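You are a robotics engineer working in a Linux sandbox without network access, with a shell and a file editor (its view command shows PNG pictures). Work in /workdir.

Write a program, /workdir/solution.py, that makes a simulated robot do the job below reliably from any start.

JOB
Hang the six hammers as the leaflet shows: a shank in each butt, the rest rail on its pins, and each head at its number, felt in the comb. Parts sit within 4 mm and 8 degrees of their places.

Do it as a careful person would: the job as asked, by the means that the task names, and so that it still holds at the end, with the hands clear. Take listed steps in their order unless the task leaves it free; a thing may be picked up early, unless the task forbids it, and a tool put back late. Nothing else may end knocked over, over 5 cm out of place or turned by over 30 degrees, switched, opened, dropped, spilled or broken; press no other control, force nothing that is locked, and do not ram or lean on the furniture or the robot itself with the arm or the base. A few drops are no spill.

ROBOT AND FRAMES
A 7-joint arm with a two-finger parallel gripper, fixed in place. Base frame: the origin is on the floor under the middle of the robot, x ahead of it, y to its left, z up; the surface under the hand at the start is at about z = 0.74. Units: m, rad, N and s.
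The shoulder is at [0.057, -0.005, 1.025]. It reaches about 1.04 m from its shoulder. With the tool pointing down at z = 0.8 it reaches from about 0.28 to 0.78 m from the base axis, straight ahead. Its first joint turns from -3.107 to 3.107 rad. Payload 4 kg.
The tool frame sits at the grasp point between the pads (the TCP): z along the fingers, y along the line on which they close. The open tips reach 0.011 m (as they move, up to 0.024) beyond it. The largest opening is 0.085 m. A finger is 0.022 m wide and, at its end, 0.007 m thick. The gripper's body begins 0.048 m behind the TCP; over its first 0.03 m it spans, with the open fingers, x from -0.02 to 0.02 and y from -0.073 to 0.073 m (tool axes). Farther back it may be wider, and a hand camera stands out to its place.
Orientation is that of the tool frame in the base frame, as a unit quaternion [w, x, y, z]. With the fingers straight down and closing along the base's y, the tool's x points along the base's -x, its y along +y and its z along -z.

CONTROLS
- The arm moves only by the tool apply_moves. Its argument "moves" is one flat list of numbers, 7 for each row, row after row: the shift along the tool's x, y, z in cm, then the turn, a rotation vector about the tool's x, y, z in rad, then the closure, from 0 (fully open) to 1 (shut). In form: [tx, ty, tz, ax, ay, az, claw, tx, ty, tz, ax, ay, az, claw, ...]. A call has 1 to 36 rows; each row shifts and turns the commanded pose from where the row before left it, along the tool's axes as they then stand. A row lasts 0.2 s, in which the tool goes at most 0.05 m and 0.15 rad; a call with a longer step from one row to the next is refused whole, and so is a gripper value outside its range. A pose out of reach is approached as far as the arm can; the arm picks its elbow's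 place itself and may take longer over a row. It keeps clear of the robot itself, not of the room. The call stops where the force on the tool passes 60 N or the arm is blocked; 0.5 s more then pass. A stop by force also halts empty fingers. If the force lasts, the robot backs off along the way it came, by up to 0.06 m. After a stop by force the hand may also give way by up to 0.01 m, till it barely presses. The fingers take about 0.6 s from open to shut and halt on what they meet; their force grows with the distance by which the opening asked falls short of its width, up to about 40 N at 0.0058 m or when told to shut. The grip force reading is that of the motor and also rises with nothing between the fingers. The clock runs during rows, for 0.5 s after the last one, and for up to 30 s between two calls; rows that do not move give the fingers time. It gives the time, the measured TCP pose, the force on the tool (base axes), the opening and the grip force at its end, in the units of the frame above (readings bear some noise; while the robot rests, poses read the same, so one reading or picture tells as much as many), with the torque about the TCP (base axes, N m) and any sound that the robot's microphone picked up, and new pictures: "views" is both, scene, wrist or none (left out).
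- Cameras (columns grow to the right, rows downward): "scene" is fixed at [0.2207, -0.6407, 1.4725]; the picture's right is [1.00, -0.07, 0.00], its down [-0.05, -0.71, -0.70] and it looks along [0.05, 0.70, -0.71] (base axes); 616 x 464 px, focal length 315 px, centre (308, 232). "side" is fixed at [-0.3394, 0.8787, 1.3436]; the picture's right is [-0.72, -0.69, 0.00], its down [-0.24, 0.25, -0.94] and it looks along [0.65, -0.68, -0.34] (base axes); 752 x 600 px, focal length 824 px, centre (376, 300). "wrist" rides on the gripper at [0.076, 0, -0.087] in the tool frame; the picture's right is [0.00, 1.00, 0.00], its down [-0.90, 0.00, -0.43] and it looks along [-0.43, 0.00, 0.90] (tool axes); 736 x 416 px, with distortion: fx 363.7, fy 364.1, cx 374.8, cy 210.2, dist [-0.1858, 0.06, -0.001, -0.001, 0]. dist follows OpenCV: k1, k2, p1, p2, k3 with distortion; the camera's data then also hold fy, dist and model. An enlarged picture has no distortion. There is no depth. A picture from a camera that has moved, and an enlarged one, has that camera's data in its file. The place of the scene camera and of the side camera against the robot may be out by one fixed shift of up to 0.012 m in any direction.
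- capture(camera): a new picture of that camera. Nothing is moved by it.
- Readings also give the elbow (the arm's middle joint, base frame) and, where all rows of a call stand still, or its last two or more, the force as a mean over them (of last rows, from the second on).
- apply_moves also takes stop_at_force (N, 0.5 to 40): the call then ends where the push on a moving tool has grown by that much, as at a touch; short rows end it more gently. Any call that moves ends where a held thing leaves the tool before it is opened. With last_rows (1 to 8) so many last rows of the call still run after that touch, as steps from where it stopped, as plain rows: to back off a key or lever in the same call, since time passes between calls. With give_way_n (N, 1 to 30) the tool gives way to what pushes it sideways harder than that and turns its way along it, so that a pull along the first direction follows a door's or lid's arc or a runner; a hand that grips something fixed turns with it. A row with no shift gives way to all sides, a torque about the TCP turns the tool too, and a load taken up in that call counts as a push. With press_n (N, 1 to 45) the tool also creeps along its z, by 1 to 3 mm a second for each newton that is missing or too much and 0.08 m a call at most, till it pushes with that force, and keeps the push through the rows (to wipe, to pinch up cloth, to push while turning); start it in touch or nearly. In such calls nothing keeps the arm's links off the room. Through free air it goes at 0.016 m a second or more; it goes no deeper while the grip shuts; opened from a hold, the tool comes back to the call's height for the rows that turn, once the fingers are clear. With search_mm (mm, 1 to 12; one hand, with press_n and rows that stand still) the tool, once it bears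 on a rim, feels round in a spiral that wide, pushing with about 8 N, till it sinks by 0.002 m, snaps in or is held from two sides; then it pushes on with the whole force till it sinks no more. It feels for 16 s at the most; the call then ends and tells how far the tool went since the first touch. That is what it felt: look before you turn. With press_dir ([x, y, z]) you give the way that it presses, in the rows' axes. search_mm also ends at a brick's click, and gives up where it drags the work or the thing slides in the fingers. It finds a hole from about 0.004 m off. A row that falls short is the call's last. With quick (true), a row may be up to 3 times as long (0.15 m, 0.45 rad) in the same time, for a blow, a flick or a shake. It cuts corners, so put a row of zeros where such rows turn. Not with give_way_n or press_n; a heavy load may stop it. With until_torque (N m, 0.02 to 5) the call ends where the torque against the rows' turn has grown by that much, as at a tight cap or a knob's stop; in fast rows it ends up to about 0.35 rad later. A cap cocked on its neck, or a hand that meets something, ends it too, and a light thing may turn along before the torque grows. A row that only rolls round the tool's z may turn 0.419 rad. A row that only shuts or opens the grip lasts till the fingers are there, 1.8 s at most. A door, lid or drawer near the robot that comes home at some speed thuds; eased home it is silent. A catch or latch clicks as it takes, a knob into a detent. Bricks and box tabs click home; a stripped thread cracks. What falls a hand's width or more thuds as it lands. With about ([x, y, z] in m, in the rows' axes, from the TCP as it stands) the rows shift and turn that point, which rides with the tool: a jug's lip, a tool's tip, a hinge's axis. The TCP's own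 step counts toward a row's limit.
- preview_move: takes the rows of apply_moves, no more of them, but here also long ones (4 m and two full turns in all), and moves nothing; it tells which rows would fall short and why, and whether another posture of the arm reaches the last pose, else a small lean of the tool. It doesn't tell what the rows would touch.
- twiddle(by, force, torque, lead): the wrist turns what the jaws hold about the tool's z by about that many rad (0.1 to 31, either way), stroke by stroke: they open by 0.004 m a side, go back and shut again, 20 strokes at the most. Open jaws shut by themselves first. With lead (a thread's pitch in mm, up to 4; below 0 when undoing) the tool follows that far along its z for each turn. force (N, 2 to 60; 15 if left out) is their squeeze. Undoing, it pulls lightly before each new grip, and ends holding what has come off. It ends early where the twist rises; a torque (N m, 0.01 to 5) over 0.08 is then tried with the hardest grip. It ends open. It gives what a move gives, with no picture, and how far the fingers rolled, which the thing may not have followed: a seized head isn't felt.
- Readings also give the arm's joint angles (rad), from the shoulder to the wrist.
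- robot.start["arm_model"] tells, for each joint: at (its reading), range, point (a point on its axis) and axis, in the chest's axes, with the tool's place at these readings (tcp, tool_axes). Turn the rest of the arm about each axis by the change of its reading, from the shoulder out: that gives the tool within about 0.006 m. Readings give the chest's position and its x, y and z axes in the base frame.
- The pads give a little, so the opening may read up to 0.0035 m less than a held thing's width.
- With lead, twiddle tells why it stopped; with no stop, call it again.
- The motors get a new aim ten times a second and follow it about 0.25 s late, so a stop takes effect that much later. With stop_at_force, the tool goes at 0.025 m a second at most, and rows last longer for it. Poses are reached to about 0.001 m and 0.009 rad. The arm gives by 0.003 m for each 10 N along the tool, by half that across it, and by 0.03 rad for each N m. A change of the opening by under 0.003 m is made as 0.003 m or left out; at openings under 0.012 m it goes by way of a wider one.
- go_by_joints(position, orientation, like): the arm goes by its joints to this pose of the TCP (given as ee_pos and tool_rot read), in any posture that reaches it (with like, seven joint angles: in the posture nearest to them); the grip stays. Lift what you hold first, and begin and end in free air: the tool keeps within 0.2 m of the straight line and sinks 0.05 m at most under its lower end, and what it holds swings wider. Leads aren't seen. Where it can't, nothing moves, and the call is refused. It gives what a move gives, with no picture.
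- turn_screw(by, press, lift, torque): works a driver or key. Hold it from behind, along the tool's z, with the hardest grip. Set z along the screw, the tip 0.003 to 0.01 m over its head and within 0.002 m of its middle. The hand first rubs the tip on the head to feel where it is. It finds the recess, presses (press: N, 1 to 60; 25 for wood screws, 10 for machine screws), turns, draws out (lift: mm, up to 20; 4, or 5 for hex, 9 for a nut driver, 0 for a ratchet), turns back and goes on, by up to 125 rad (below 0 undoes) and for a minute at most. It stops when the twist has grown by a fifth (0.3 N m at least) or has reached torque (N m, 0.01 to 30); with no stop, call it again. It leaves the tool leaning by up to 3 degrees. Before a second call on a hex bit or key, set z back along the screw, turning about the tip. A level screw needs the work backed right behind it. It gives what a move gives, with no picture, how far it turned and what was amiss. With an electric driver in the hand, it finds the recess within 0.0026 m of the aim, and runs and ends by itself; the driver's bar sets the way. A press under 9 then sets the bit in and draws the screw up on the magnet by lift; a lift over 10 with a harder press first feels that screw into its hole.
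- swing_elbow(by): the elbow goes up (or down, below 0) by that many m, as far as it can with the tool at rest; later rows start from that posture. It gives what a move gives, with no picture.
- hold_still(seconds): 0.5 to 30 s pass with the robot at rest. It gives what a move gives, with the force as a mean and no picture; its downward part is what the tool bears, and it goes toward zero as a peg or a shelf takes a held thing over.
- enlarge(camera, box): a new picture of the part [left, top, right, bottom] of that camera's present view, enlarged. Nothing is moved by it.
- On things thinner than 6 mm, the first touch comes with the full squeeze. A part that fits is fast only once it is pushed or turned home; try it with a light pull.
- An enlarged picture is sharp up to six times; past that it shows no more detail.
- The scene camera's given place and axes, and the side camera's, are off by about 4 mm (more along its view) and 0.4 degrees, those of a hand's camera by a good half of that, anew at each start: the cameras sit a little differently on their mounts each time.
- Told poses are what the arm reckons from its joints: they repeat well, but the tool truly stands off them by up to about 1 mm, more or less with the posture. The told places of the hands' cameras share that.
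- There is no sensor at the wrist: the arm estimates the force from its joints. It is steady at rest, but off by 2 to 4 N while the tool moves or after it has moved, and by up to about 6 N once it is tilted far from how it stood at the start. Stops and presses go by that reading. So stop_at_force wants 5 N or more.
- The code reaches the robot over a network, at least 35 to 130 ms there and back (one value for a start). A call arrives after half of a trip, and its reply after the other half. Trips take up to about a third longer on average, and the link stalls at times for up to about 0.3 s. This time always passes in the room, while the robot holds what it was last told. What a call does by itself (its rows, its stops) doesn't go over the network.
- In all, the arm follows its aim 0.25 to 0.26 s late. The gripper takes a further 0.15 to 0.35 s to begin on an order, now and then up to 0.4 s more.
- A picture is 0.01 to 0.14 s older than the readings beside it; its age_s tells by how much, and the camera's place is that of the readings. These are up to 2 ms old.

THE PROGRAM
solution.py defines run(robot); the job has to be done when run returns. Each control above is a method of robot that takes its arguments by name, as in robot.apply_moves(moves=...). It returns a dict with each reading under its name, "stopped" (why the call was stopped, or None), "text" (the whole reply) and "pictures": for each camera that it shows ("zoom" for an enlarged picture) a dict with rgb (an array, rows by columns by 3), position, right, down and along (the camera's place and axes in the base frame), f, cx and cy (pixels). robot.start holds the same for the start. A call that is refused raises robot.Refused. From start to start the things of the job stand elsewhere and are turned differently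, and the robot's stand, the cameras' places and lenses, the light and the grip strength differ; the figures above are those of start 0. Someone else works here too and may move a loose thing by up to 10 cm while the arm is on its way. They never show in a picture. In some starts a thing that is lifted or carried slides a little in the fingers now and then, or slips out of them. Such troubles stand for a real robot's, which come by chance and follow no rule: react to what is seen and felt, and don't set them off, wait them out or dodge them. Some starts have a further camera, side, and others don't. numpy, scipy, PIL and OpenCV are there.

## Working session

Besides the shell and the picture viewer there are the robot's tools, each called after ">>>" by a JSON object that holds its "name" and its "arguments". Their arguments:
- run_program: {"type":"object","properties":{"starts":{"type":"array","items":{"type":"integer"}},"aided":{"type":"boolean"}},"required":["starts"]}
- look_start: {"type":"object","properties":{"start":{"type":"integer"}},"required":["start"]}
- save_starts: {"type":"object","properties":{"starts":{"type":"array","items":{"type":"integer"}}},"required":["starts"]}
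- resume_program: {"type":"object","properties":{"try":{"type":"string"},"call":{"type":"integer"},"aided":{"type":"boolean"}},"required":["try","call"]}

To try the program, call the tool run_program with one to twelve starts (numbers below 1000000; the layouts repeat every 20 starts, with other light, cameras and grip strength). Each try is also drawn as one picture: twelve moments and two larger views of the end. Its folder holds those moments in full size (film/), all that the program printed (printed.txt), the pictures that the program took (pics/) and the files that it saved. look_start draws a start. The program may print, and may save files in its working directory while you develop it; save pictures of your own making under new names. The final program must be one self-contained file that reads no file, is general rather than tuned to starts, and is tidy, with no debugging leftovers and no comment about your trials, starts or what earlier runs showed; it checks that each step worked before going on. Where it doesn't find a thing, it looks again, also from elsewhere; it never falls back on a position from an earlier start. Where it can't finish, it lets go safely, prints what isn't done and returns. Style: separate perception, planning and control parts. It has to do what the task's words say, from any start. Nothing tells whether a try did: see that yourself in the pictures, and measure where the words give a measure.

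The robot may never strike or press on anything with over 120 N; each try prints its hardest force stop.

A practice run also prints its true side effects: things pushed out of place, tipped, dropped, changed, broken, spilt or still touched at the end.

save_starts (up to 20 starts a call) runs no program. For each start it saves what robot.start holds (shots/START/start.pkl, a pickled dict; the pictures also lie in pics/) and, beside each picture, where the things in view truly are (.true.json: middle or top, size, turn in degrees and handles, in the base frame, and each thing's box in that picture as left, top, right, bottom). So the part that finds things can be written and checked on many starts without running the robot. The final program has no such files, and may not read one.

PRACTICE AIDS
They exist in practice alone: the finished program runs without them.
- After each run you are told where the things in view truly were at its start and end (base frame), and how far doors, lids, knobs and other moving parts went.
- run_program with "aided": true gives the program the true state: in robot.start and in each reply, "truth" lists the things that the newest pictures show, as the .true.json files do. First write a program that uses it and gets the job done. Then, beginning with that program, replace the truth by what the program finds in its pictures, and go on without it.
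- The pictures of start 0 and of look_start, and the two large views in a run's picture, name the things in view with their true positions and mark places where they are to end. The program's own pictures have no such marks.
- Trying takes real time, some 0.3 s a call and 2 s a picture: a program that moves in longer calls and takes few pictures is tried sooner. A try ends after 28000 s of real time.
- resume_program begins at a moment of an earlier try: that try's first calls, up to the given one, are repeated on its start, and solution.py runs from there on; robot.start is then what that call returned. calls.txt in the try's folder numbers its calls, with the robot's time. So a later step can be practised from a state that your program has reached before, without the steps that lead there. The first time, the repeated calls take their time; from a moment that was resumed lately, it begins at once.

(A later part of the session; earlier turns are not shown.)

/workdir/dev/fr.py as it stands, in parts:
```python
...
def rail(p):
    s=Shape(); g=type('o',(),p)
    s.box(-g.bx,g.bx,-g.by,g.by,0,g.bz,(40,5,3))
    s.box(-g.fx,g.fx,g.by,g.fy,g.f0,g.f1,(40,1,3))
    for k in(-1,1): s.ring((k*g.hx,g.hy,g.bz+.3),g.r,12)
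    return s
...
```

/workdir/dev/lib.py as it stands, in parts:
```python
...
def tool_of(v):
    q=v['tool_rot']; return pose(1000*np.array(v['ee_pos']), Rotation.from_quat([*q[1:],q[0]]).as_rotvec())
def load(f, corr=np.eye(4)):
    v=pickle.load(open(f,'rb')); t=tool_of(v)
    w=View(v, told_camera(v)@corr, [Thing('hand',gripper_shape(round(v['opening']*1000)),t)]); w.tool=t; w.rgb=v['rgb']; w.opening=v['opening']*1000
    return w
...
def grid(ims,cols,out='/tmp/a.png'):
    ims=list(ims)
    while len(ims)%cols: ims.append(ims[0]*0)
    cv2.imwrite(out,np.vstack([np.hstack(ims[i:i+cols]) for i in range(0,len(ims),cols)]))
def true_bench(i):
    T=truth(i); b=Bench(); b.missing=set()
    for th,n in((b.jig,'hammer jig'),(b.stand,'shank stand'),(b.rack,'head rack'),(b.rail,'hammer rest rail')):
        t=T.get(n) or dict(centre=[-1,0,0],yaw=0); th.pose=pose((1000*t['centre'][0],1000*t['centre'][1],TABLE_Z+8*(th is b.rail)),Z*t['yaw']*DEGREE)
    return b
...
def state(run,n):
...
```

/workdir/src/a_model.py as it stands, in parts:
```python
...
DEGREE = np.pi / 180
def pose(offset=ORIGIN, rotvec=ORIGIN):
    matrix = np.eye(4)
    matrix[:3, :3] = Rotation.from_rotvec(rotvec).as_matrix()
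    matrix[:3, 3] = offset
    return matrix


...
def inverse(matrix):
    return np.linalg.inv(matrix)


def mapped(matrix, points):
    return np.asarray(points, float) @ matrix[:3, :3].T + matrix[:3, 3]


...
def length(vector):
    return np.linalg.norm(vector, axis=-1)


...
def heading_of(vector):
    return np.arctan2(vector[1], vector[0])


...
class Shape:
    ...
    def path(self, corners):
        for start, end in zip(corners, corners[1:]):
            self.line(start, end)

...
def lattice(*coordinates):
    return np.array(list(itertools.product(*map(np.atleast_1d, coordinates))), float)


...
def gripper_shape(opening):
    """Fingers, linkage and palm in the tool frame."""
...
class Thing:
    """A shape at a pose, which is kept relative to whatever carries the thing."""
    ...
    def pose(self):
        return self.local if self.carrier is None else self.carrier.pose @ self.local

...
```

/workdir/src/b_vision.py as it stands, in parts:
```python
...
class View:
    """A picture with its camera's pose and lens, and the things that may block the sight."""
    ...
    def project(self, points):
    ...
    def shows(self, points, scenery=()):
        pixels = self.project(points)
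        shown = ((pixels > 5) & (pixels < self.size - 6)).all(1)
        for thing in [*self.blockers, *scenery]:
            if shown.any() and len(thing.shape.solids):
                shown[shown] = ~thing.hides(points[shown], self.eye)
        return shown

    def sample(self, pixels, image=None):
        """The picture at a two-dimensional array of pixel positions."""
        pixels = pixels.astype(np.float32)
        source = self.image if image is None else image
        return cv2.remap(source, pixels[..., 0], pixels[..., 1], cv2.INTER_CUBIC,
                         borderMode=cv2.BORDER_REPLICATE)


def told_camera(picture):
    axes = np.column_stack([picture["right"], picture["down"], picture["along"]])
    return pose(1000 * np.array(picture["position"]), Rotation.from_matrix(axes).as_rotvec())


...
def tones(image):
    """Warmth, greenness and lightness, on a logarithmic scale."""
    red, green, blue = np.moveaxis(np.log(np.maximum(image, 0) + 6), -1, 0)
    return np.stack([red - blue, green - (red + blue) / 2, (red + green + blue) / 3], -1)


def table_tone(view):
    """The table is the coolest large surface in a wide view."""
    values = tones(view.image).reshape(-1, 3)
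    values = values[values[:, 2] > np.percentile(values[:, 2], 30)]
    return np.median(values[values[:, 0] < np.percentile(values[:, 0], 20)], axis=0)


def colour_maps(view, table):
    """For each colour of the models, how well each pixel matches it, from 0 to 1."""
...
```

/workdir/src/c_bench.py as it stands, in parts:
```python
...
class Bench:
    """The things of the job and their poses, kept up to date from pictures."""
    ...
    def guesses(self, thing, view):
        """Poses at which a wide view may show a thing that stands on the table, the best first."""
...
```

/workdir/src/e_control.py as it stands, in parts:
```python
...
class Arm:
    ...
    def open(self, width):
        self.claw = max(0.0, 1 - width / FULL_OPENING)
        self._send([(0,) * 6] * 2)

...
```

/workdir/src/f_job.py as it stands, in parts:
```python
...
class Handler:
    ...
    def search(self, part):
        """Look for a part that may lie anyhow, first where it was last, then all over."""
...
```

```bash
cd /workdir; sed -n '/^def plan_rail(/,/^def plan_head(/p' src/d_plan.py; sed -n '/^RAIL_HANDLES/,+6p;/^Grip =/,+12p;/^Handle =/,+12p' src/d_plan.py; sed -n '/^def colour_maps/,/^def likely_places/p;/^def likely_places/,/^class /p;/^def table_tone/,+14p' src/b_vision.py
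```

```text
def plan_rail(lying, seat, scenery):
    """The rail's grip, and where to let go of it on the pins (in the seat's frame); or None."""
    def plan(option):
        end, pitch, roll = option
        return rail_grip(end, pitch), shift(z=7) @ turn(X, roll * DEGREE)

    def cost(option):
        grip, release = plan(option)
        tools = [shift(z=25) @ lying @ grip.tool, shift(z=16) @ seat @ release @ grip.tool]
        nearness = length(mapped(seat, grip.tool[:3, 3])[:2]) / 50
        return abs(option[1] - 15) / 5 + 2 * abs(option[2]) + nearness + strain_of(tools)

    def acceptable(option):
        grip, release = plan(option)
        return (clearance(lying @ grip.tool, grip.opening, scenery) > 2
                and clearance(seat @ release @ grip.tool, 27, scenery) > 1)

    options = itertools.product((-1, 1), range(0, 41, 5), range(-8, 9, 2))
    option = cheapest(options, cost, acceptable)
    return None if option is None else plan(option)


# ---- Laying a part down anew ---------------------------------------------------------

def table_places():
    """Frames all over the near part of the table."""
    return [pose((x, y, TABLE_Z), Z * yaw * DEGREE)
            for x, y, yaw in lattice(range(380, 741, 40), range(-400, 401, 40), range(0, 360, 30))]


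def ways_to_lay(part, handles, rolls, headroom, scenery):
    """Grips on a part, each with its price and the part's pose when it is let go, rolled from
    upright, over a surface that leaves the hand this much headroom below it."""
    for handle, lean, side in itertools.product(handles, (-55, -45, -30, -15, 0, 45, 55), (-1, 1)):
        grip = corner_grip(part.pose, handle, lean, side)
        take = part.pose @ grip.tool
        price = strain_of([take, backed(take, 30)])
        price += length(handle.point - part.shape.spine[:3, 3]) / 20
        if not (np.isfinite(price) and can_approach(take, grip.opening, scenery)):
            continue
        for roll in rolls:
            rest = turn(X, roll * DEGREE) @ inverse(part.shape.spine)
            rest = shift(z=-part.at(rest).points()[:, 2].min() - 1) @ rest
            fall = max(0.0, -hand_points(rest @ grip.tool, grip.opening)[:, 2].min() - headroom)
            slant = max(lean_of(take), lean_of(rest @ grip.tool))
            if slant < GREATEST_LEAN and fall < 14:
                yield price + 2 * abs(roll) + 8 * slant + fall, grip, shift(z=fall) @ rest


def plan_shift(part, handles, rolls, places, scenery, bareness, usable=lambda place: True):
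    """A grip, and the tool pose at which to let go, that lay a part on one of the places,
    rolled from upright by as few degrees as can be; or None."""
    headroom = places[0][2, 3] - TABLE_Z - 0.5
    ways = sorted(ways_to_lay(part, handles, rolls, headroom, scenery), key=lambda way: way[0])

    def cost(option):
        (price, grip, rest), place = option
        tool = place @ rest @ grip.tool
        return (price + length(place[:2, 3] - part.spine[:2, 3]) / 30
                + 2 * angle_between(place[:3, 0], part.spine[:3, 0])
                + strain_of([tool, backed(tool, 30)]))

    def acceptable(option):
        (_, grip, rest), place = option
        tool = place @ rest @ grip.tool
        return (has_room(bareness, part.at(place @ rest), tool, grip.opening)
                and can_approach(tool, grip.opening, scenery) and usable(place))

    for way in ways[:24]:
        if option := cheapest([(way, place) for place in places], cost, acceptable):
            (_, grip, rest), place = option
            return grip, place @ rest @ grip.tool
    return None


def plan_rail_shift(rail, seat, stand, scenery, bareness):
    """For a rail that lies against something, or where its right end is too far, or on its side.

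    It is tipped upright on top of the empty stand, where the lower finger has room.
    """
    def usable(place):
        return plan_rail(place @ shift(z=RAIL_HALF), seat, scenery) is not None

    final = min((rail_grip(end, 15).tool for end in (-1, 1)), key=lambda tool: stretch(seat @ tool))
    places = [place for place in table_places()
              if stretch(shift(z=60) @ place @ final) < EASY_REACH]
    tops = [stand.pose @ pose(STAND_TOP_Z * Z, Z * yaw * DEGREE) for yaw in range(0, 360, 15)]
    return (plan_shift(rail, RAIL_HANDLES, (0,), places, scenery, bareness, usable)
            or plan_shift(rail, RAIL_HANDLES[:4], (-29, 29), tops, scenery, lambda *_, unseen: 1.0)
            or plan_shift(rail, RAIL_HANDLES, (-90, 90), places, scenery, bareness, usable))


def plan_head_shift(head, scenery, bareness):
    """For a fallen head: taken end to end, it can be rolled by a quarter turn at a time."""
    def usable(place):
        lying = place @ shift(z=TAIL_HALF) @ inverse(head.shape.spine)
        tools = [lying @ corner_grip(lying, HEAD_HANDLES[0], lean).tool for lean in (-45, 45)]
        return all(has_room(bareness, head.at(lying), tool, FULL_OPENING)
                   and can_approach(tool, FULL_OPENING, scenery) for tool in tools)

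    places = [place for place in table_places() if length(place[:2, 3]) < 660
              and angle_between(place[:2, 0], place[:2, 3]) < 35 * DEGREE]
    return (plan_shift(head, HEAD_HANDLES, (0,), places, scenery, bareness)
            or plan_shift(head, HEAD_HANDLES, (-90, 90, 180), places, scenery, bareness, usable))


def plan_shank_shift(shank, seat, scenery, bareness):
    """For a fallen shank that leaves the hand no room at either end."""
    rest = shift(z=SHANK_RADIUS) @ inverse(shank.shape.spine)
    places = [place for place in table_places() if length(place[:2, 3]) < 660]
    return plan_shift(shank, SHANK_HANDLES, (0,), places, scenery, bareness,
                      lambda place: plan_fallen_shank(place @ rest, seat, scenery) is not None)

Grip = collections.namedtuple("Grip", "tool width opening")

# A line across a part on which the pads can close, and how far below it they are to reach.
Handle = collections.namedtuple("Handle", "point across width bite")
Handle = collections.namedtuple("Handle", "point across width bite")
SHANK_HANDLES = [Handle(z * Z, X, 2 * SHANK_RADIUS, 2.3) for z in (96, 74, 52, 30, 9)]
SHANK_HANDLES = [Handle(z * Z, X, 2 * SHANK_RADIUS, 2.3) for z in (96, 74, 52, 30, 9)]
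HEAD_HANDLES = [Handle(HEAD_MIDDLE_Y * Y, Y, FELT_TIP_Y - TAIL_END_Y, 4.7),
HEAD_HANDLES = [Handle(HEAD_MIDDLE_Y * Y, Y, FELT_TIP_Y - TAIL_END_Y, 4.7),
                Handle(6 * Y, X, 2 * TAIL_HALF, 4.7), Handle(6 * Y, Z, 2 * TAIL_HALF, 4.7),
                Handle(6 * Y, X, 2 * TAIL_HALF, 4.7), Handle(6 * Y, Z, 2 * TAIL_HALF, 4.7),
                Handle(48 * Y, X, 2 * TAIL_HALF, 4.7)]
                Handle(48 * Y, X, 2 * TAIL_HALF, 4.7)]
RAIL_HANDLES = [Handle(x * X + RAIL_MIDDLE_Y * Y, across, width, 6.0)
RAIL_HANDLES = [Handle(x * X + RAIL_MIDDLE_Y * Y, across, width, 6.0)
RAIL_HANDLES = [Handle(x * X + RAIL_MIDDLE_Y * Y, across, width, 6.0)
                for x in (-RAIL_GRIP_X, RAIL_GRIP_X, 0, -50, 50)
                for x in (-RAIL_GRIP_X, RAIL_GRIP_X, 0, -50, 50)
                for x in (-RAIL_GRIP_X, RAIL_GRIP_X, 0, -50, 50)
                for across, width in ((Y, RAIL_WIDTH), (Z, 2 * RAIL_HALF))]
                for across, width in ((Y, RAIL_WIDTH), (Z, 2 * RAIL_HALF))]
                for across, width in ((Y, RAIL_WIDTH), (Z, 2 * RAIL_HALF))]






# ---- The arm -------------------------------------------------------------------------
# ---- The arm -------------------------------------------------------------------------


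def wrist_offset(tool):
def table_tone(view):
    """The table is the coolest large surface in a wide view."""
    values = tones(view.image).reshape(-1, 3)
    values = values[values[:, 2] > np.percentile(values[:, 2], 30)]
    return np.median(values[values[:, 0] < np.percentile(values[:, 0], 20)], axis=0)


def colour_maps(view, table):
def colour_maps(view, table):
    """For each colour of the models, how well each pixel matches it, from 0 to 1."""
    """For each colour of the models, how well each pixel matches it, from 0 to 1."""
    warmth, green, light = np.moveaxis(tones(view.image) - table, -1, 0)
    warmth, green, light = np.moveaxis(tones(view.image) - table, -1, 0)
    cool = ramp(np.abs(warmth), 0.2, 0.08)
    cool = ramp(np.abs(warmth), 0.2, 0.08)
    if (cool > 0.9).mean() > 0.05:
    if (cool > 0.9).mean() > 0.05:
        light = light - np.median(light[cool > 0.9])
        light = light - np.median(light[cool > 0.9])
    warm = ramp(warmth, 0.15, 0.28)
    warm = ramp(warmth, 0.15, 0.28)
    maps = {
    maps = {
        "table": cool * ramp(light, 0.45, 0.3),
        "pale": warm * ramp(green, 0.01, 0.035) * ramp(light, -0.9, -0.4),
        "dark": warm * ramp(green, 0.0, -0.025),
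        "white": ramp(warmth, 0.35, 0.25) * ramp(light, 0.2, 0.4),
        "green": ramp(green - 0.3 * warmth, 0.08, 0.2),
    }
    return {name: values.astype(np.float32) for name, values in maps.items()}


def likely_places(shape, view, table, count, cell=5.0):
def likely_places(shape, view, table, count, cell=5.0):
    """Poses on the table at which the shape's coloured spots match the view, with their
    scores (1 at the most), the best first."""
    xs, ys = np.arange(-100, 1150, cell), np.arange(-850, 850, cell)
    plan = np.stack(np.meshgrid(xs, ys, indexing="ij"), -1)
    maps, margin, layers = colour_maps(view, table), 40, []
    for colour, z, spots in shape.spots:
        points = np.dstack([plan, np.full(plan.shape[:2], TABLE_Z + z)])
        shown = view.shows(points.reshape(-1, 3)).reshape(plan.shape[:2])
        match = (2 * view.sample(view.project(points), maps[colour]).clip(0, 1) - 1) * shown
        layers.append((cv2.GaussianBlur(match, (0, 0), 0.8), spots))
    rows, columns = len(xs) - 2 * margin, len(ys) - 2 * margin
    yaws = np.arange(0, 360, 4) * DEGREE
    scores = np.zeros((len(yaws), rows, columns), np.float32)
    for score, yaw in zip(scores, yaws):
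        for match, spots in layers:
            for i, j in np.rint(spots @ turn(Z, yaw)[:2, :2].T / cell).astype(int) + margin:
                score += match[i:i + rows, j:j + columns]
    best = scores.max(0) / sum(len(spots) for _, spots in layers)
    best_yaw, places = scores.argmax(0), []
    for _ in range(count):
        i, j = np.unravel_index(best.argmax(), best.shape)
        place = pose((xs[i + margin], ys[j + margin], TABLE_Z), Z * yaws[best_yaw[i, j]])
        places.append((place, float(best[i, j])))
        best[max(i - 12, 0):i + 13, max(j - 12, 0):j + 13] = -np.inf
    return places


def unexplained(match, view, colour, scenery):
    """A colour's map, left undecided on known things and on patches larger than any part."""
    known = np.zeros(match.shape, np.uint8)
    for thing in scenery:
        for corners in (corners for tint, corners in thing.shape.blocks if tint == colour):
            pixels = view.project(mapped(thing.pose, corners))
            if np.abs(pixels).max() < 5000:
                cv2.fillConvexPoly(known, cv2.convexHull(pixels.astype(np.int32)), 1)
    match = np.where(cv2.dilate(known, np.ones((7, 7))), np.minimum(match, 0.3), match)
    merged = cv2.morphologyEx((match > 0.5).astype(np.uint8), cv2.MORPH_CLOSE, np.ones((4, 4)))
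    _, labels, figures, _ = cv2.connectedComponentsWithStats(merged)
    areas = figures[:, cv2.CC_STAT_AREA] * ((view.eye[2] - TABLE_Z) / view.focal[0]) ** 2
    match = np.where(areas[labels] > 90 ** 2, np.minimum(match, 0.3), match)
    match[[0, -1]] = match[:, [0, -1]] = 0
    return cv2.GaussianBlur(match, (0, 0), 1.0)


class ColourEvidence:
```

```bash
cd /workdir; cat dev/lib.py; sed -n '/^def tones/,/^def table_tone/p;/^class ColourEvidence/,/^def number_side_up/p' src/b_vision.py; sed -n '/^class View/,/^class Outline/p' src/b_vision.py;  sed -n '/^def fit(/,/^def tones/p' src/b_vision.py; grep -n "^PIC\|^==\|loose\|PINNED\|TRUE" runs/043_start917/log.txt | awk -F: '$1<60' | head -40 | cut -c1-110; ls -d runs/*/ | wc -l; ls runs/*/v001.pkl | wc -l
```

```text
import pickle, json, glob, time, sys
for _f in sorted(glob.glob('/workdir/src/[a-y]_*.py')): exec(compile(open(_f).read(), _f, 'exec'))
np.set_printoptions(precision=2, suppress=True, linewidth=170)
def tool_of(v):
    q=v['tool_rot']; return pose(1000*np.array(v['ee_pos']), Rotation.from_quat([*q[1:],q[0]]).as_rotvec())
def load(f, corr=np.eye(4)):
    v=pickle.load(open(f,'rb')); t=tool_of(v)
    w=View(v, told_camera(v)@corr, [Thing('hand',gripper_shape(round(v['opening']*1000)),t)]); w.tool=t; w.rgb=v['rgb']; w.opening=v['opening']*1000
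    return w
def truth(i):
    T={}
    for c in ('scene','wrist','side'):
        for t in json.load(open(f'/workdir/shots/{i}/pics/000_{c}.true.json'))['things']: T[t['name']]=t
    return T
def brief(p): return '(%.1f %.1f %.1f yaw %.1f tilt %.1f)'%(*p[:3,3],np.degrees(heading_of(p[:3,0])),np.degrees(angle_between(p[:3,2],Z)))
def overlay(view, things, scenery=(), k=1):
    im=np.ascontiguousarray(view.image.clip(0,255).astype(np.uint8)[...,::-1]); im=cv2.resize(im,None,fx=k,fy=k)
    o=Outline(things,view,[s for s in scenery if s not in things])
    for u in o.pixels: cv2.circle(im,tuple(int(round((c+.5)*k*16-8)) for c in u),16,(255,0,255),-1,cv2.LINE_AA,4)
    return im[::-1,::-1]
def grid(ims,cols,out='/tmp/a.png'):
    ims=list(ims)
    while len(ims)%cols: ims.append(ims[0]*0)
    cv2.imwrite(out,np.vstack([np.hstack(ims[i:i+cols]) for i in range(0,len(ims),cols)]))
def true_bench(i):
    T=truth(i); b=Bench(); b.missing=set()
    for th,n in((b.jig,'hammer jig'),(b.stand,'shank stand'),(b.rack,'head rack'),(b.rail,'hammer rest rail')):
        t=T.get(n) or dict(centre=[-1,0,0],yaw=0); th.pose=pose((1000*t['centre'][0],1000*t['centre'][1],TABLE_Z+8*(th is b.rail)),Z*t['yaw']*DEGREE)
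    return b
def dec(p):
    p=dict(p); p['rgb']=cv2.imdecode(p['rgb'],1); return p
def state(run,n):
    d=glob.glob('/workdir/runs/'+run)[-1]; v=pickle.load(open('%s/v%03d.pkl'%(d,n),'rb')); b=Bench(); b.missing=set(); b.table=v['table']
    hand=Thing('hand',gripper_shape(round(v['opening'])),v['tool']); held=None; C={'hand':hand,None:None,**{t.name:t for t in b.everything[:4]}}
    for t,(nm,p,c,m) in zip(b.everything,v['things']):
        t.name=nm; t.carrier=C[c]; t.pose=p
        if nm.startswith('head ') and nm[-1].isdigit(): t.shape=t.free_shape=head_shape(int(nm[-1]))
        if c=='hand': held=t
        if m: b.missing.add(t)
    w=View(dec(v['pic']),v['camera'],[hand]); s=None
    import os
    if os.path.exists('%s/s%03d.pkl'%(d,n)):
        p=dec(pickle.load(open('%s/s%03d.pkl'%(d,n),'rb'))); s=View(p,told_camera(p),[hand,Thing("wrist",WRIST,v["tool"])],0.3)
    T=pickle.load(open('%s/t%03d.pkl'%(d,n),'rb')) if os.path.exists('%s/t%03d.pkl'%(d,n)) else []
    return b,hand,held,w,s,T
def tones(image):
    """Warmth, greenness and lightness, on a logarithmic scale."""
    red, green, blue = np.moveaxis(np.log(np.maximum(image, 0) + 6), -1, 0)
    return np.stack([red - blue, green - (red + blue) / 2, (red + green + blue) / 3], -1)


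def table_tone(view):
class ColourEvidence:
    """Where several views show the colours of a part that may lie anyhow."""

    def __init__(self, shape, views, table, scenery):
        self.shape, self.views, to_spine = shape, views, inverse(shape.spine)
        self.core = [(colour, mapped(to_spine, points)) for colour, points in shape.core]
        maps = [colour_maps(view, table) for view in views]
        self.maps = {colour: [unexplained(layers[colour], view, colour, scenery)
                              for view, layers in zip(views, maps)] for colour, _ in self.core}

    def match(self, colour, points):
        return np.mean([view.sample(view.project(points), layer)
                        for view, layer in zip(self.views, self.maps[colour])], 0)

    def score(self, middles, rotations):
        """How well the colours match at each of many poses of the part's spine, from 0 to 1."""
        total = 0
        for colour, points in self.core:
            placed = points @ np.swapaxes(rotations, 1, 2) + middles[:, None]
            total += (self.match(colour, placed) * (placed[..., 2] > TABLE_Z)).mean(1)
        return total / len(self.core)

    def score_at(self, where):
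        spine = where @ self.shape.spine
        return self.score(spine[None, :3, 3], spine[None, :3, :3])[0]

    def likely_poses(self, near, count):
        """Poses within a hand's span of a point, found by climbing from matching spots."""
        random = np.random.default_rng(0)
        colour, marks = self.core[0]
        spots = random.uniform((-240, -240, 0), (240, 240, 1), (700, 700, 3))
        spots[..., 2] = 200 * spots[..., 2] ** 2.5
        spots += (*near[:2], TABLE_Z + 2)
        match = self.match(colour, spots) * (length(spots[..., :2]) < WORK_RADIUS)
        spots = spots.reshape(-1, 3)[np.argsort(-match.ravel())[:6000]]
        spots = spots[np.sort(np.unique(np.rint(spots / 15), axis=0, return_index=True)[1])[:160]]

        def rotations(angles):
            return Rotation.from_euler("ZYX", angles.reshape(-1, 3)).as_matrix()

        angles = random.uniform(-1, 1, (len(spots), 150, 3)) ** (1, 3, 1) * (3.2, 1.6, 3.2)
        anchors = rotations(angles) @ random.choice(marks, angles.size // 3)[..., None]
        states = np.dstack([spots[:, None] - anchors.reshape(angles.shape), angles])
        swing = 2.5 / marks[:, 0].max()
        for spread in (3, 2, 2, 1.5, 1, 1, 0.7, 0.5, 0.4, 0.3):
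            scores = self.score(states[..., :3].reshape(-1, 3), rotations(states[..., 3:]))
            scores = scores.reshape(len(spots), -1)
            best = states[np.arange(len(spots)), scores.argmax(1)]
            steps = random.normal(size=(len(spots), 40, 6)) * (5, 1.5, 2, swing, swing, 0.3)
            steps[..., :3] = steps[..., :3] @ np.swapaxes(rotations(best[:, 3:]), 1, 2)
            states = best[:, None] + spread * steps * np.linspace(0, 1, 40)[:, None]
        found, centres = [], np.array([points.mean(0) for _, points in self.core])
        for state in best[np.argsort(-scores.max(1))]:
            spine = pose(state[:3], Rotation.from_euler("ZYX", state[3:]).as_rotvec())
            if all(length(mapped(spine - other, centres)).max() > 20 for other in found):
                found.append(spine)
        return [spine @ inverse(self.shape.spine) for spine in found[:count]]


# ---- Reading the heads' numbers ------------------------------------------------------

def glyph(ink):
    """The ink of one digit, cropped, brought to a common size and to unit contrast."""
    ys, xs = np.nonzero(ink > (ink.max() + np.median(ink)) / 2)
    if len(ys) == 0:
        return np.zeros(16 * 24)
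    crop = ink[ys.min():ys.max() + 1, xs.min():xs.max() + 1].astype(np.float32)
    small = cv2.GaussianBlur(cv2.resize(crop, (16, 24), interpolation=cv2.INTER_AREA), (0, 0), 1)
    return unit((small - small.mean()).ravel())


def drawn_digit(number):
    sheet = np.zeros((120, 100), np.uint8)
    cv2.putText(sheet, str(number), (15, 95), cv2.FONT_HERSHEY_SIMPLEX, 3, 255, 13)
    if number == 1:
        cv2.line(sheet, (30, 95), (66, 95), 255, 11)
    return glyph(sheet)


def read_numbers(view, head_poses):
    """The number on each head's tail, and the likeness of the least clear one to its digit."""
    xs, ys = np.meshgrid(np.linspace(-4.4, 4.4, 36), np.linspace(15, -4, 76))
    patch = np.dstack([xs, ys, np.full(xs.shape, TAIL_HALF)])
    seen = [glyph(view.sample(view.project(mapped(where, patch)))[..., 2]) for where in head_poses]
    likeness = np.array(seen) @ np.array([drawn_digit(number) for number in range(1, 7)]).T
    rows, columns = linear_sum_assignment(-likeness)
    return [int(column) + 1 for column in columns], likeness[rows, columns].min()


def number_side_up(views, where, scenery):
class View:
    """A picture with its camera's pose and lens, and the things that may block the sight."""

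    def __init__(self, picture, camera, blockers=(), slack=0.0):
        self.image = cv2.GaussianBlur(picture["rgb"].astype(np.float32), (0, 0), 0.8)
        self.size = np.array(self.image.shape[1::-1])
        self.camera, self.slack = camera, slack  # slack: how far the camera's pose may be out
        self.focal = np.array([picture["f"], picture.get("fy", picture["f"])])
        self.centre = np.array([picture["cx"], picture["cy"]]) - 0.5
        self.distortion = picture.get("dist")
        self.blockers = list(blockers)

    @property
    def eye(self):
        return self.camera[:3, 3]

    def project(self, points):
        local = mapped(inverse(self.camera), points)
        flat = local[..., :2] / np.maximum(local[..., 2:], 1e-3)
        if self.distortion is not None:
            k1, k2, p1, p2, k3 = self.distortion
            r2 = np.minimum((flat ** 2).sum(-1, keepdims=True), 3.0)
            radial = 1 + r2 * (k1 + r2 * (k2 + r2 * k3)) + 2 * (flat @ (p2, p1))[..., None]
            flat = flat * radial + r2 * (p2, p1)
        return flat * self.focal + self.centre

    def shows(self, points, scenery=()):
        pixels = self.project(points)
        shown = ((pixels > 5) & (pixels < self.size - 6)).all(1)
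        for thing in [*self.blockers, *scenery]:
            if shown.any() and len(thing.shape.solids):
                shown[shown] = ~thing.hides(points[shown], self.eye)
        return shown

    def sample(self, pixels, image=None):
        """The picture at a two-dimensional array of pixel positions."""
        pixels = pixels.astype(np.float32)
        source = self.image if image is None else image
        return cv2.remap(source, pixels[..., 0], pixels[..., 1], cv2.INTER_CUBIC,
                         borderMode=cv2.BORDER_REPLICATE)


def told_camera(picture):
    axes = np.column_stack([picture["right"], picture["down"], picture["along"]])
    return pose(1000 * np.array(picture["position"]), Rotation.from_matrix(axes).as_rotvec())


# ---- Fitting a model's edges to pictures ---------------------------------------------

class Outline:
def fit(things, views, scenery, doubt, axes=None, tolerance=0.25):
    """Fit things that move as one to the views.

    doubt holds the standard deviations of three shifts and three turns in the frame `axes`, or
    else in that of the first thing. Returns the first thing's fitted pose and the share of the
    visible model edges that the pictures bear out.
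    """
    doubt, start = np.asarray(doubt, float), things[0].pose if axes is None else axes
    others = [thing for thing in scenery if thing not in things]
    scatter = np.random.default_rng(0).uniform(-1, 1, (4000, 6))
    total, frame, share = np.zeros(6), start, 0.0

    def strain(motion):
        return 0.5 * (((total + motion) / doubt) ** 2).sum(-1)

    for spread in (2.0, 0.8, 0.0):
        placed = [thing.at(frame @ inverse(start) @ thing.pose) for thing in things]
        outlines = [Outline(placed, view, others) for view in views]
        if sum(len(outline.points) for outline in outlines) < 12:
            return things[0].pose, 0.0
        evidence = EdgeEvidence(outlines, frame, spread * doubt)
        seeds = [np.zeros(6)]
        if spread:
            motions = scatter * spread * doubt
            seeds += list(motions[np.argsort(strain(motions) - evidence.support(motions))[:8]])
        refined = [evidence.refine(seed, total, doubt, tolerance) for seed in seeds]
        motion, fitted = max(refined, key=lambda result: result[1] - strain(result[0]))
        total, share = total + motion, fitted / evidence.weights.sum()
        frame = start @ pose(total[:3], total[3:])
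    return frame @ inverse(start) @ things[0].pose, float(share)


# ---- Finding things by colour --------------------------------------------------------

def tones(image):
2:PIC 1 f=982 t=1 call 2
4:== find 
6:PIC 2 f=363 t=4 call 4
9:PIC 3 f=1555 t=4 call 5
17:PIC 4 f=1360 t=4 call 6
28:PIC 5 f=363 t=11 call 8
32:PIC 6 f=363 t=16 call 10
39:PIC 7 f=540 t=16 call 11
49:PIC 8 f=1162 t=16 call 12
51:PIC 9 f=1187 t=16 call 13
171
90
```

```bash
cd /workdir; cat > dev/t40.py <<'E'
exec(open('/workdir/dev/lib.py').read())
ims=[]
for run,n in (('043_start917',2),('043_start917',6),('043_start917',77),('043_start917',80),('043_start906',2),('043_start906',72),('043_start912',2),('043_start912',46)):
    b,hand,held,w,s,T=state(run,n)
    if b.table is None: b.table=table_tone(w)
    m=colour_maps(w,b.table)
    im=w.image.clip(0,255).astype(np.uint8)[::-1,::-1,::-1]
    c=(np.dstack([m['white'],m['green']+m['table']*.3,m['pale']])*255).clip(0,255).astype(np.uint8)[::-1,::-1]
    ims+=[cv2.resize(x,None,fx=.62,fy=.62,interpolation=cv2.INTER_AREA) for x in(im,c)]
    t=[t for t in T if 'rail' in t['name']]
    if t:
        p=pose(1000*np.array(t[0]['centre']),Z*t[0]['yaw']*DEGREE); pts=mapped(p,lattice(np.linspace(-100,100,6),-2,8))
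        px=w.project(pts[None]); print(run,n,'rgb',w.sample(px)[0].round().tolist(),'tone',np.median(tones(w.sample(px))[0],0)-b.table, 'table',b.table)
grid(ims,4)
E
python dev/t40.py
```

```text
043_start917 2 rgb [[254.0, 254.0, 222.0], [255.0, 254.0, 225.0], [255.0, 255.0, 221.0], [255.0, 255.0, 218.0], [255.0, 255.0, 214.0], [255.0, 255.0, 214.0]] tone [0.09 0.06 0.31] table [0.06 0.01 5.2 ]
043_start917 6 rgb [[254.0, 255.0, 227.0], [255.0, 255.0, 232.0], [90.0, 79.0, 63.0], [67.0, 60.0, 50.0], [103.0, 92.0, 75.0], [39.0, 33.0, 24.0]] tone [ 0.23  0.04 -0.72] table [0.06 0.01 5.2 ]
043_start917 77 rgb [[254.0, 254.0, 203.0], [254.0, 255.0, 205.0], [255.0, 254.0, 216.0], [254.0, 255.0, 208.0], [253.0, 254.0, 201.0], [255.0, 255.0, 202.0]] tone [0.16 0.1  0.29] table [0.06 0.01 5.2 ]
043_start917 80 rgb [[253.0, 253.0, 209.0], [252.0, 252.0, 223.0], [254.0, 255.0, 218.0], [255.0, 255.0, 215.0], [254.0, 254.0, 213.0], [166.0, 152.0, 122.0]] tone [0.11 0.07 0.3 ] table [0.06 0.01 5.2 ]
043_start906 2 rgb [[78.0, 72.0, 64.0], [255.0, 255.0, 221.0], [255.0, 254.0, 222.0], [255.0, 255.0, 227.0], [255.0, 255.0, 230.0], [255.0, 254.0, 225.0]] tone [0.12 0.06 0.31] table [ 0.01 -0.01  5.21]
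043_start906 72 rgb [[255.0, 249.0, 193.0], [255.0, 254.0, 198.0], [254.0, 239.0, 182.0], [253.0, 237.0, 180.0], [255.0, 241.0, 186.0], [255.0, 243.0, 188.0]] tone [0.29 0.11 0.24] table [ 0.01 -0.01  5.21]
043_start912 2 rgb [[240.0, 226.0, 185.0], [243.0, 229.0, 188.0], [245.0, 231.0, 191.0], [242.0, 228.0, 187.0], [242.0, 228.0, 189.0], [242.0, 228.0, 189.0]] tone [0.45 0.06 0.51] table [-0.21  0.01  4.9 ]
043_start912 46 rgb [[224.0, 211.0, 173.0], [228.0, 215.0, 177.0], [230.0, 217.0, 179.0], [229.0, 215.0, 177.0], [227.0, 214.0, 177.0], [228.0, 215.0, 177.0]] tone [0.46 0.06 0.45] table [-0.21  0.01  4.9 ]
```

View /tmp/a.png

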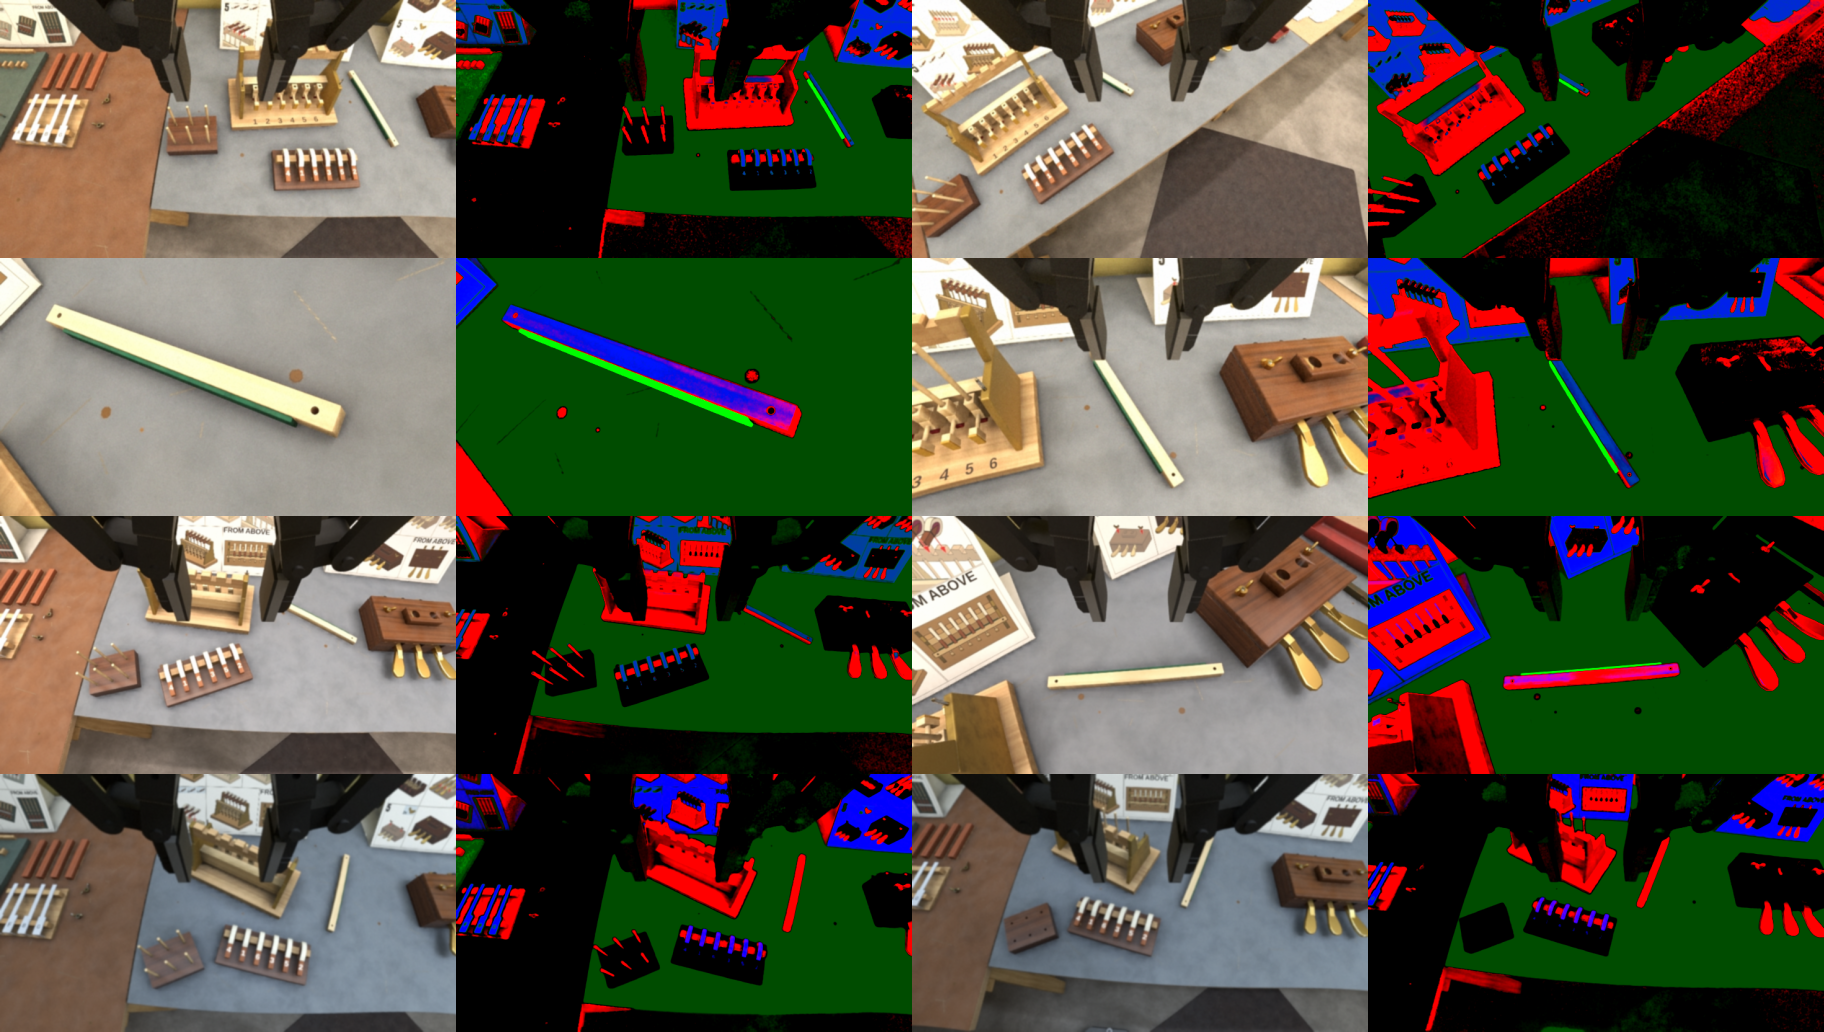

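```bash
cd /workdir; ls runs/042_start917/pics | head -8; cat runs/042_start917/pics/004_wrist.json | head -c 900; echo; ls shots | tr '\n' ' '; echo; awk '/^PIC 45 /,/^PIC 48 /' runs/043_start912/log.txt | cut -c1-120; sed -n '/^class Arm/,/def _send/p' src/e_control.py; nproc
```

```text
000_scene.json
000_scene.png
000_side.json
000_side.png
000_wrist.json
000_wrist.png
002_zoom.json
002_zoom.png
{"position": [0.4127, 0.0218, 1.2651], "right": [-0.0498, 0.9987, -0.0023], "down": [0.9019, 0.0458, 0.4296], "along": [0.4291, 0.0193, -0.9031], "f": 363.7, "cx": 374.8, "cy": 210.2, "fy": 364.1, "dist": [-0.1858, 0.06, -0.001, -0.001, 0], "model": "radial", "age_s": 0.053}
0 1 10 11 12 13 14 15 16 17 18 19 2 3 4 5 6 7 8 9 
PIC 45 f=363 t=262 call 174
   fit e rail q=0.70 [-0.5  0.5 -0.8] [-0.  -0.1  0.2] 1
== shift_part the rail 
  mv 36   [ 453.7 -143.4 1153.8] F [ 2.9 -1.4  0.1] op 36.0 S603 e0.8 q 0.49 0.49 1.49 1.26 -0.51 1.79 -1.52   
  mv 6   [ 421.8 -126.  1179. ] F [ 1.6 -1.6 -1.8] op 36.0 S601 e0.8 q 0.62 0.48 1.68 1.27 -0.51 1.88 -2.17   
PIC 46 f=363 t=272 call 177
  mv 2   [ 421.8 -126.  1178.9] F [ 1.6 -1.6 -1.8] op 32.8 S601 e0.8 q 0.62 0.48 1.68 1.27 -0.51 1.88 -2.17   
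  mv 22   [ 706.  -282.6  964.3] F [ 1.5 -0.9  0.9] op 32.8 S712 e0.6 q -0.26 1.03 0.70 0.53 -0.61 1.57 0.21   
  mv 5 g [ 709.4 -282.   799. ] F [0.  0.4 0.7] op 32.8 S712 e0.6 q -0.27 1.26 0.68 0.53 -0.65 1.45 0.22   
PIC 47 f=363 t=287 call 181
   fit e rail q=0.19 [-0.1 -3.1 -0. ] [ 0.  -0.  -0.1] 1
!! SETBACK the rail is no longer where it lay
== search the rail
  mv 6   [ 706.3 -281.6  965.4] F [ 2.4 -0.7  0.6] op 32.8 S716 e0.6 q -0.27 1.04 0.67 0.48 -0.59 1.60 0.20   
  mv 2   [ 706.3 -281.5  965. ] F [ 2.4 -0.6  0.6] op 85.3 S716 e0.6 q -0.27 1.04 0.67 0.48 -0.59 1.60 0.20   
== find 
  mv 22   [ 629.7   -9.1 1170. ] F [-0.1  0.2  0.7] op 85.3 S711 e0.9 q 0.28 0.75 1.17 0.55 -0.81 2.01 -2.86   
PIC 48 f=363 t=296 call 185
class Arm:
    """Moves the hand, works the gripper and takes wrist pictures."""

    def __init__(self, robot):
        self.robot = robot
        self.hand = Thing("hand", None)
        self.held, self.claw, self.grip_width = None, 0.0, 0.0
        self._note(robot.start)
        self.mount = inverse(self.pose) @ told_camera(robot.start["pictures"]["wrist"])

    @property
    def pose(self):
        return self.hand.pose

    def _note(self, reply):
        w, x, y, z = reply["tool_rot"]
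        self.hand.pose = pose(1000 * np.array(reply["ee_pos"]),
                              Rotation.from_quat([x, y, z, w]).as_rotvec())
        self.opening = float(np.clip(1000 * reply["opening"], 0, FULL_OPENING))
        self.hand.shape = gripper_shape(round(self.opening))
        self.joints, self.elbow = reply["joint angles"], 1000 * np.array(reply["elbow"])

    def _send(self, rows, **options):
2
```

```bash
cd /workdir; cat > dev/t41.py <<'E'
exec(open('/workdir/dev/lib.py').read())
import re,os
MOUNT=None
def picview(f,opening=40):
    global MOUNT
    p=json.load(open(f[:-4]+'.json')); p['rgb']=cv2.imread(f)[...,::-1]
    if MOUNT is None:
        s=pickle.load(open('/workdir/shots/0/start.pkl','rb')); MOUNT=inverse(tool_of(s))@told_camera(s['pictures']['wrist'])
    cam=told_camera(p); return View(p,cam,[Thing('hand',gripper_shape(opening),cam@inverse(MOUNT))])
def firsts():
    seen={}
    for d in sorted(glob.glob('/workdir/runs/*_start*')):
        n=int(re.search(r'start(\d+)',d).group(1)); fs=[f for f in sorted(glob.glob(d+'/pics/*_wrist.png')) if not f.endswith('000_wrist.png')]
        if int(os.path.basename(d)[:3])>=20 and len(fs)>20 and int(os.path.basename(fs[0])[:3])<14 and n not in seen: seen[n]=fs[0]
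    return seen
if __name__=='__main__':
    rows=[]
    for n,f in firsts().items():
        v=picview(f); b=true_bench(n%20); t=table_tone(v); m=colour_maps(v,t)
        pts=mapped(b.rail.pose,lattice(np.linspace(-100,100,12),-1,8)); pts=pts[v.shows(pts,b.holders)]
        hp=np.vstack([mapped(h.pose,[(0,42,10)]) for h in b.heads])
        if len(pts)<3: continue
        px=v.project(pts[None]); rows.append((float(v.sample(px,m['pale']).mean()),n,np.median(v.sample(px)[0],0).round().tolist(),'felt',np.median(v.sample(v.project(hp[None]))[0],0).round().tolist(),'table %.0f'%(np.exp(t[2])-6), 'astable %.1f'%v.sample(px,m['table']).mean()))
    print(len(rows))
    for r in sorted(rows)[:16]: print('%.2f'%r[0],*r[1:])
E
python dev/t41.py
```

```text
98
-0.00 817 [253.0, 255.0, 247.0] felt [250.0, 251.0, 251.0] table 170 astable 0.0
-0.00 906 [255.0, 255.0, 226.0] felt [239.0, 232.0, 226.0] table 177 astable 0.7
-0.00 917 [254.0, 254.0, 216.0] felt [254.0, 254.0, 252.0] table 176 astable 0.7
0.44 726 [222.0, 218.0, 185.0] felt [221.0, 218.0, 211.0] table 135 astable -0.0
0.45 307 [221.0, 214.0, 172.0] felt [134.0, 121.0, 104.0] table 133 astable 0.0
0.56 606 [250.0, 244.0, 204.0] felt [246.0, 245.0, 235.0] table 153 astable -0.0
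0.66 110 [253.0, 248.0, 204.0] felt [254.0, 254.0, 250.0] table 155 astable -0.0
0.71 419 [255.0, 254.0, 197.0] felt [112.0, 101.0, 86.0] table 150 astable 0.0
0.78 109 [254.0, 246.0, 202.0] felt [255.0, 255.0, 252.0] table 152 astable 0.0
0.79 609 [218.0, 212.0, 182.0] felt [225.0, 228.0, 224.0] table 133 astable -0.0
0.79 106 [233.0, 226.0, 178.0] felt [254.0, 252.0, 237.0] table 148 astable -0.0
0.82 602 [251.0, 249.0, 196.0] felt [144.0, 148.0, 146.0] table 143 astable -0.0
0.82 813 [255.0, 244.0, 191.0] felt [255.0, 255.0, 242.0] table 147 astable 0.0
0.83 212 [230.0, 230.0, 189.0] felt [234.0, 238.0, 234.0] table 138 astable -0.0
0.86 517 [247.0, 237.0, 190.0] felt [252.0, 250.0, 245.0] table 152 astable 0.0
0.87 213 [252.0, 237.0, 187.0] felt [252.0, 246.0, 236.0] table 146 astable 0.0
```

```bash
cd /workdir; cat > dev/t42.py <<'E'
__name__='x'; exec(open('/workdir/dev/t41.py').read())
from multiprocessing import Pool
def one(item):
    n,f=item; v=picview(f); T=true_bench(n%20); b=Bench(); out=[]
    for th,tr in zip([*b.holders,b.rail],[*T.holders,T.rail]):
        g=b.guesses(th,v); res='-'
        if g:
            e=(inverse(tr.pose)@g[0]); d=length(e[:2,3]); a=abs(np.degrees(heading_of(e[:3,0])))
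            if th is b.rail or th is b.stand: a=min(a,180-a)
            res='ok' if d<12 and a<5 else 'BAD(%.0f,%.0f)'%(d,a)
        out.append(res); th.pose=tr.pose; b.missing.discard(th)
    return n,out
if True:
    cv2.setNumThreads(1)
    R=[one(i) for i in list(firsts().items())[int(sys.argv[2])::2]]
    pickle.dump(R,open('/tmp/%s_%s.pkl'%(sys.argv[1],sys.argv[2]),'wb'))
E
export OMP_NUM_THREADS=1 OPENBLAS_NUM_THREADS=1; time (python dev/t42.py old 0 & python dev/t42.py old 1; wait)
cat > dev/t42s.py <<'E'
import pickle,sys
R=sorted(sum([pickle.load(open('/tmp/%s_%d.pkl'%(sys.argv[1],k),'rb')) for k in(0,1)],[]))
print(len(R),[sum(r[1][k]=='ok' for r in R) for k in range(4)]); print([r for r in R if set(r[1])!={'ok'}])
E
python dev/t42s.py old
```

```text
98 [92, 73, 67, 93]
[(101, ['ok', 'ok', 'BAD(1504,111)', 'ok']), (102, ['ok', 'BAD(1496,84)', 'BAD(1461,71)', 'ok']), (103, ['ok', '-', '-', 'ok']), (107, ['ok', 'BAD(1602,71)', 'BAD(1574,82)', 'ok']), (109, ['ok', 'BAD(1515,76)', 'ok', 'ok']), (110, ['ok', 'BAD(1478,84)', 'ok', 'ok']), (213, ['-', 'ok', 'ok', 'ok']), (216, ['ok', 'ok', 'BAD(1473,85)', 'ok']), (219, ['ok', 'ok', 'BAD(1580,96)', 'ok']), (301, ['ok', 'ok', 'BAD(1504,111)', 'ok']), (302, ['ok', 'BAD(1501,83)', 'BAD(1465,71)', 'ok']), (303, ['ok', '-', '-', 'ok']), (305, ['ok', 'ok', 'ok', 'BAD(329,28)']), (307, ['ok', 'BAD(1602,71)', 'BAD(1574,82)', '-']), (309, ['ok', 'BAD(1511,75)', 'ok', 'ok']), (310, ['ok', 'BAD(1477,85)', 'ok', 'ok']), (407, ['BAD(34,0)', 'BAD(1600,70)', 'BAD(1573,82)', 'ok']), (409, ['ok', 'BAD(1511,76)', 'ok', 'ok']), (419, ['ok', 'ok', 'BAD(1574,96)', 'ok']), (503, ['ok', '-', '-', 'ok']), (507, ['BAD(32,0)', 'BAD(1603,71)', 'BAD(1574,82)', 'ok']), (516, ['ok', 'ok', 'BAD(1472,84)', 'ok']), (519, ['ok', 'ok', 'BAD(1579,96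)', 'ok']), (601, ['ok', 'ok', 'BAD(1507,111)', 'ok']), (602, ['ok', 'BAD(1498,83)', 'BAD(1462,71)', 'ok']), (603, ['ok', '-', '-', 'ok']), (607, ['ok', 'BAD(1598,71)', 'BAD(1570,82)', 'ok']), (609, ['ok', 'BAD(1510,76)', 'ok', 'ok']), (610, ['ok', 'BAD(1482,85)', 'ok', 'ok']), (615, ['ok', 'ok', '-', 'ok']), (616, ['ok', 'ok', 'BAD(1474,84)', 'ok']), (619, ['-', 'ok', 'BAD(1575,96)', 'ok']), (783, ['ok', '-', '-', 'ok']), (801, ['ok', 'ok', 'BAD(1504,111)', 'ok']), (802, ['ok', 'BAD(1500,84)', 'BAD(1464,71)', 'ok']), (816, ['ok', 'ok', 'BAD(1477,84)', 'ok']), (817, ['-', 'ok', 'ok', '-']), (901, ['ok', 'ok', 'BAD(1503,111)', 'ok']), (903, ['ok', '-', '-', 'ok']), (906, ['ok', 'ok', 'ok', '-']), (907, ['ok', 'BAD(1601,71)', 'BAD(1573,82)', 'ok']), (909, ['ok', 'BAD(1510,76)', 'ok', 'ok']), (910, ['ok', 'BAD(1478,85)', 'ok', 'ok']), (917, ['-', 'ok', 'ok', '-']), (919, ['ok', 'ok', 'BAD(1579,96)', 'ok'])]
real	3m19.617s
user	5m53.160s
sys	0m38.016s
```

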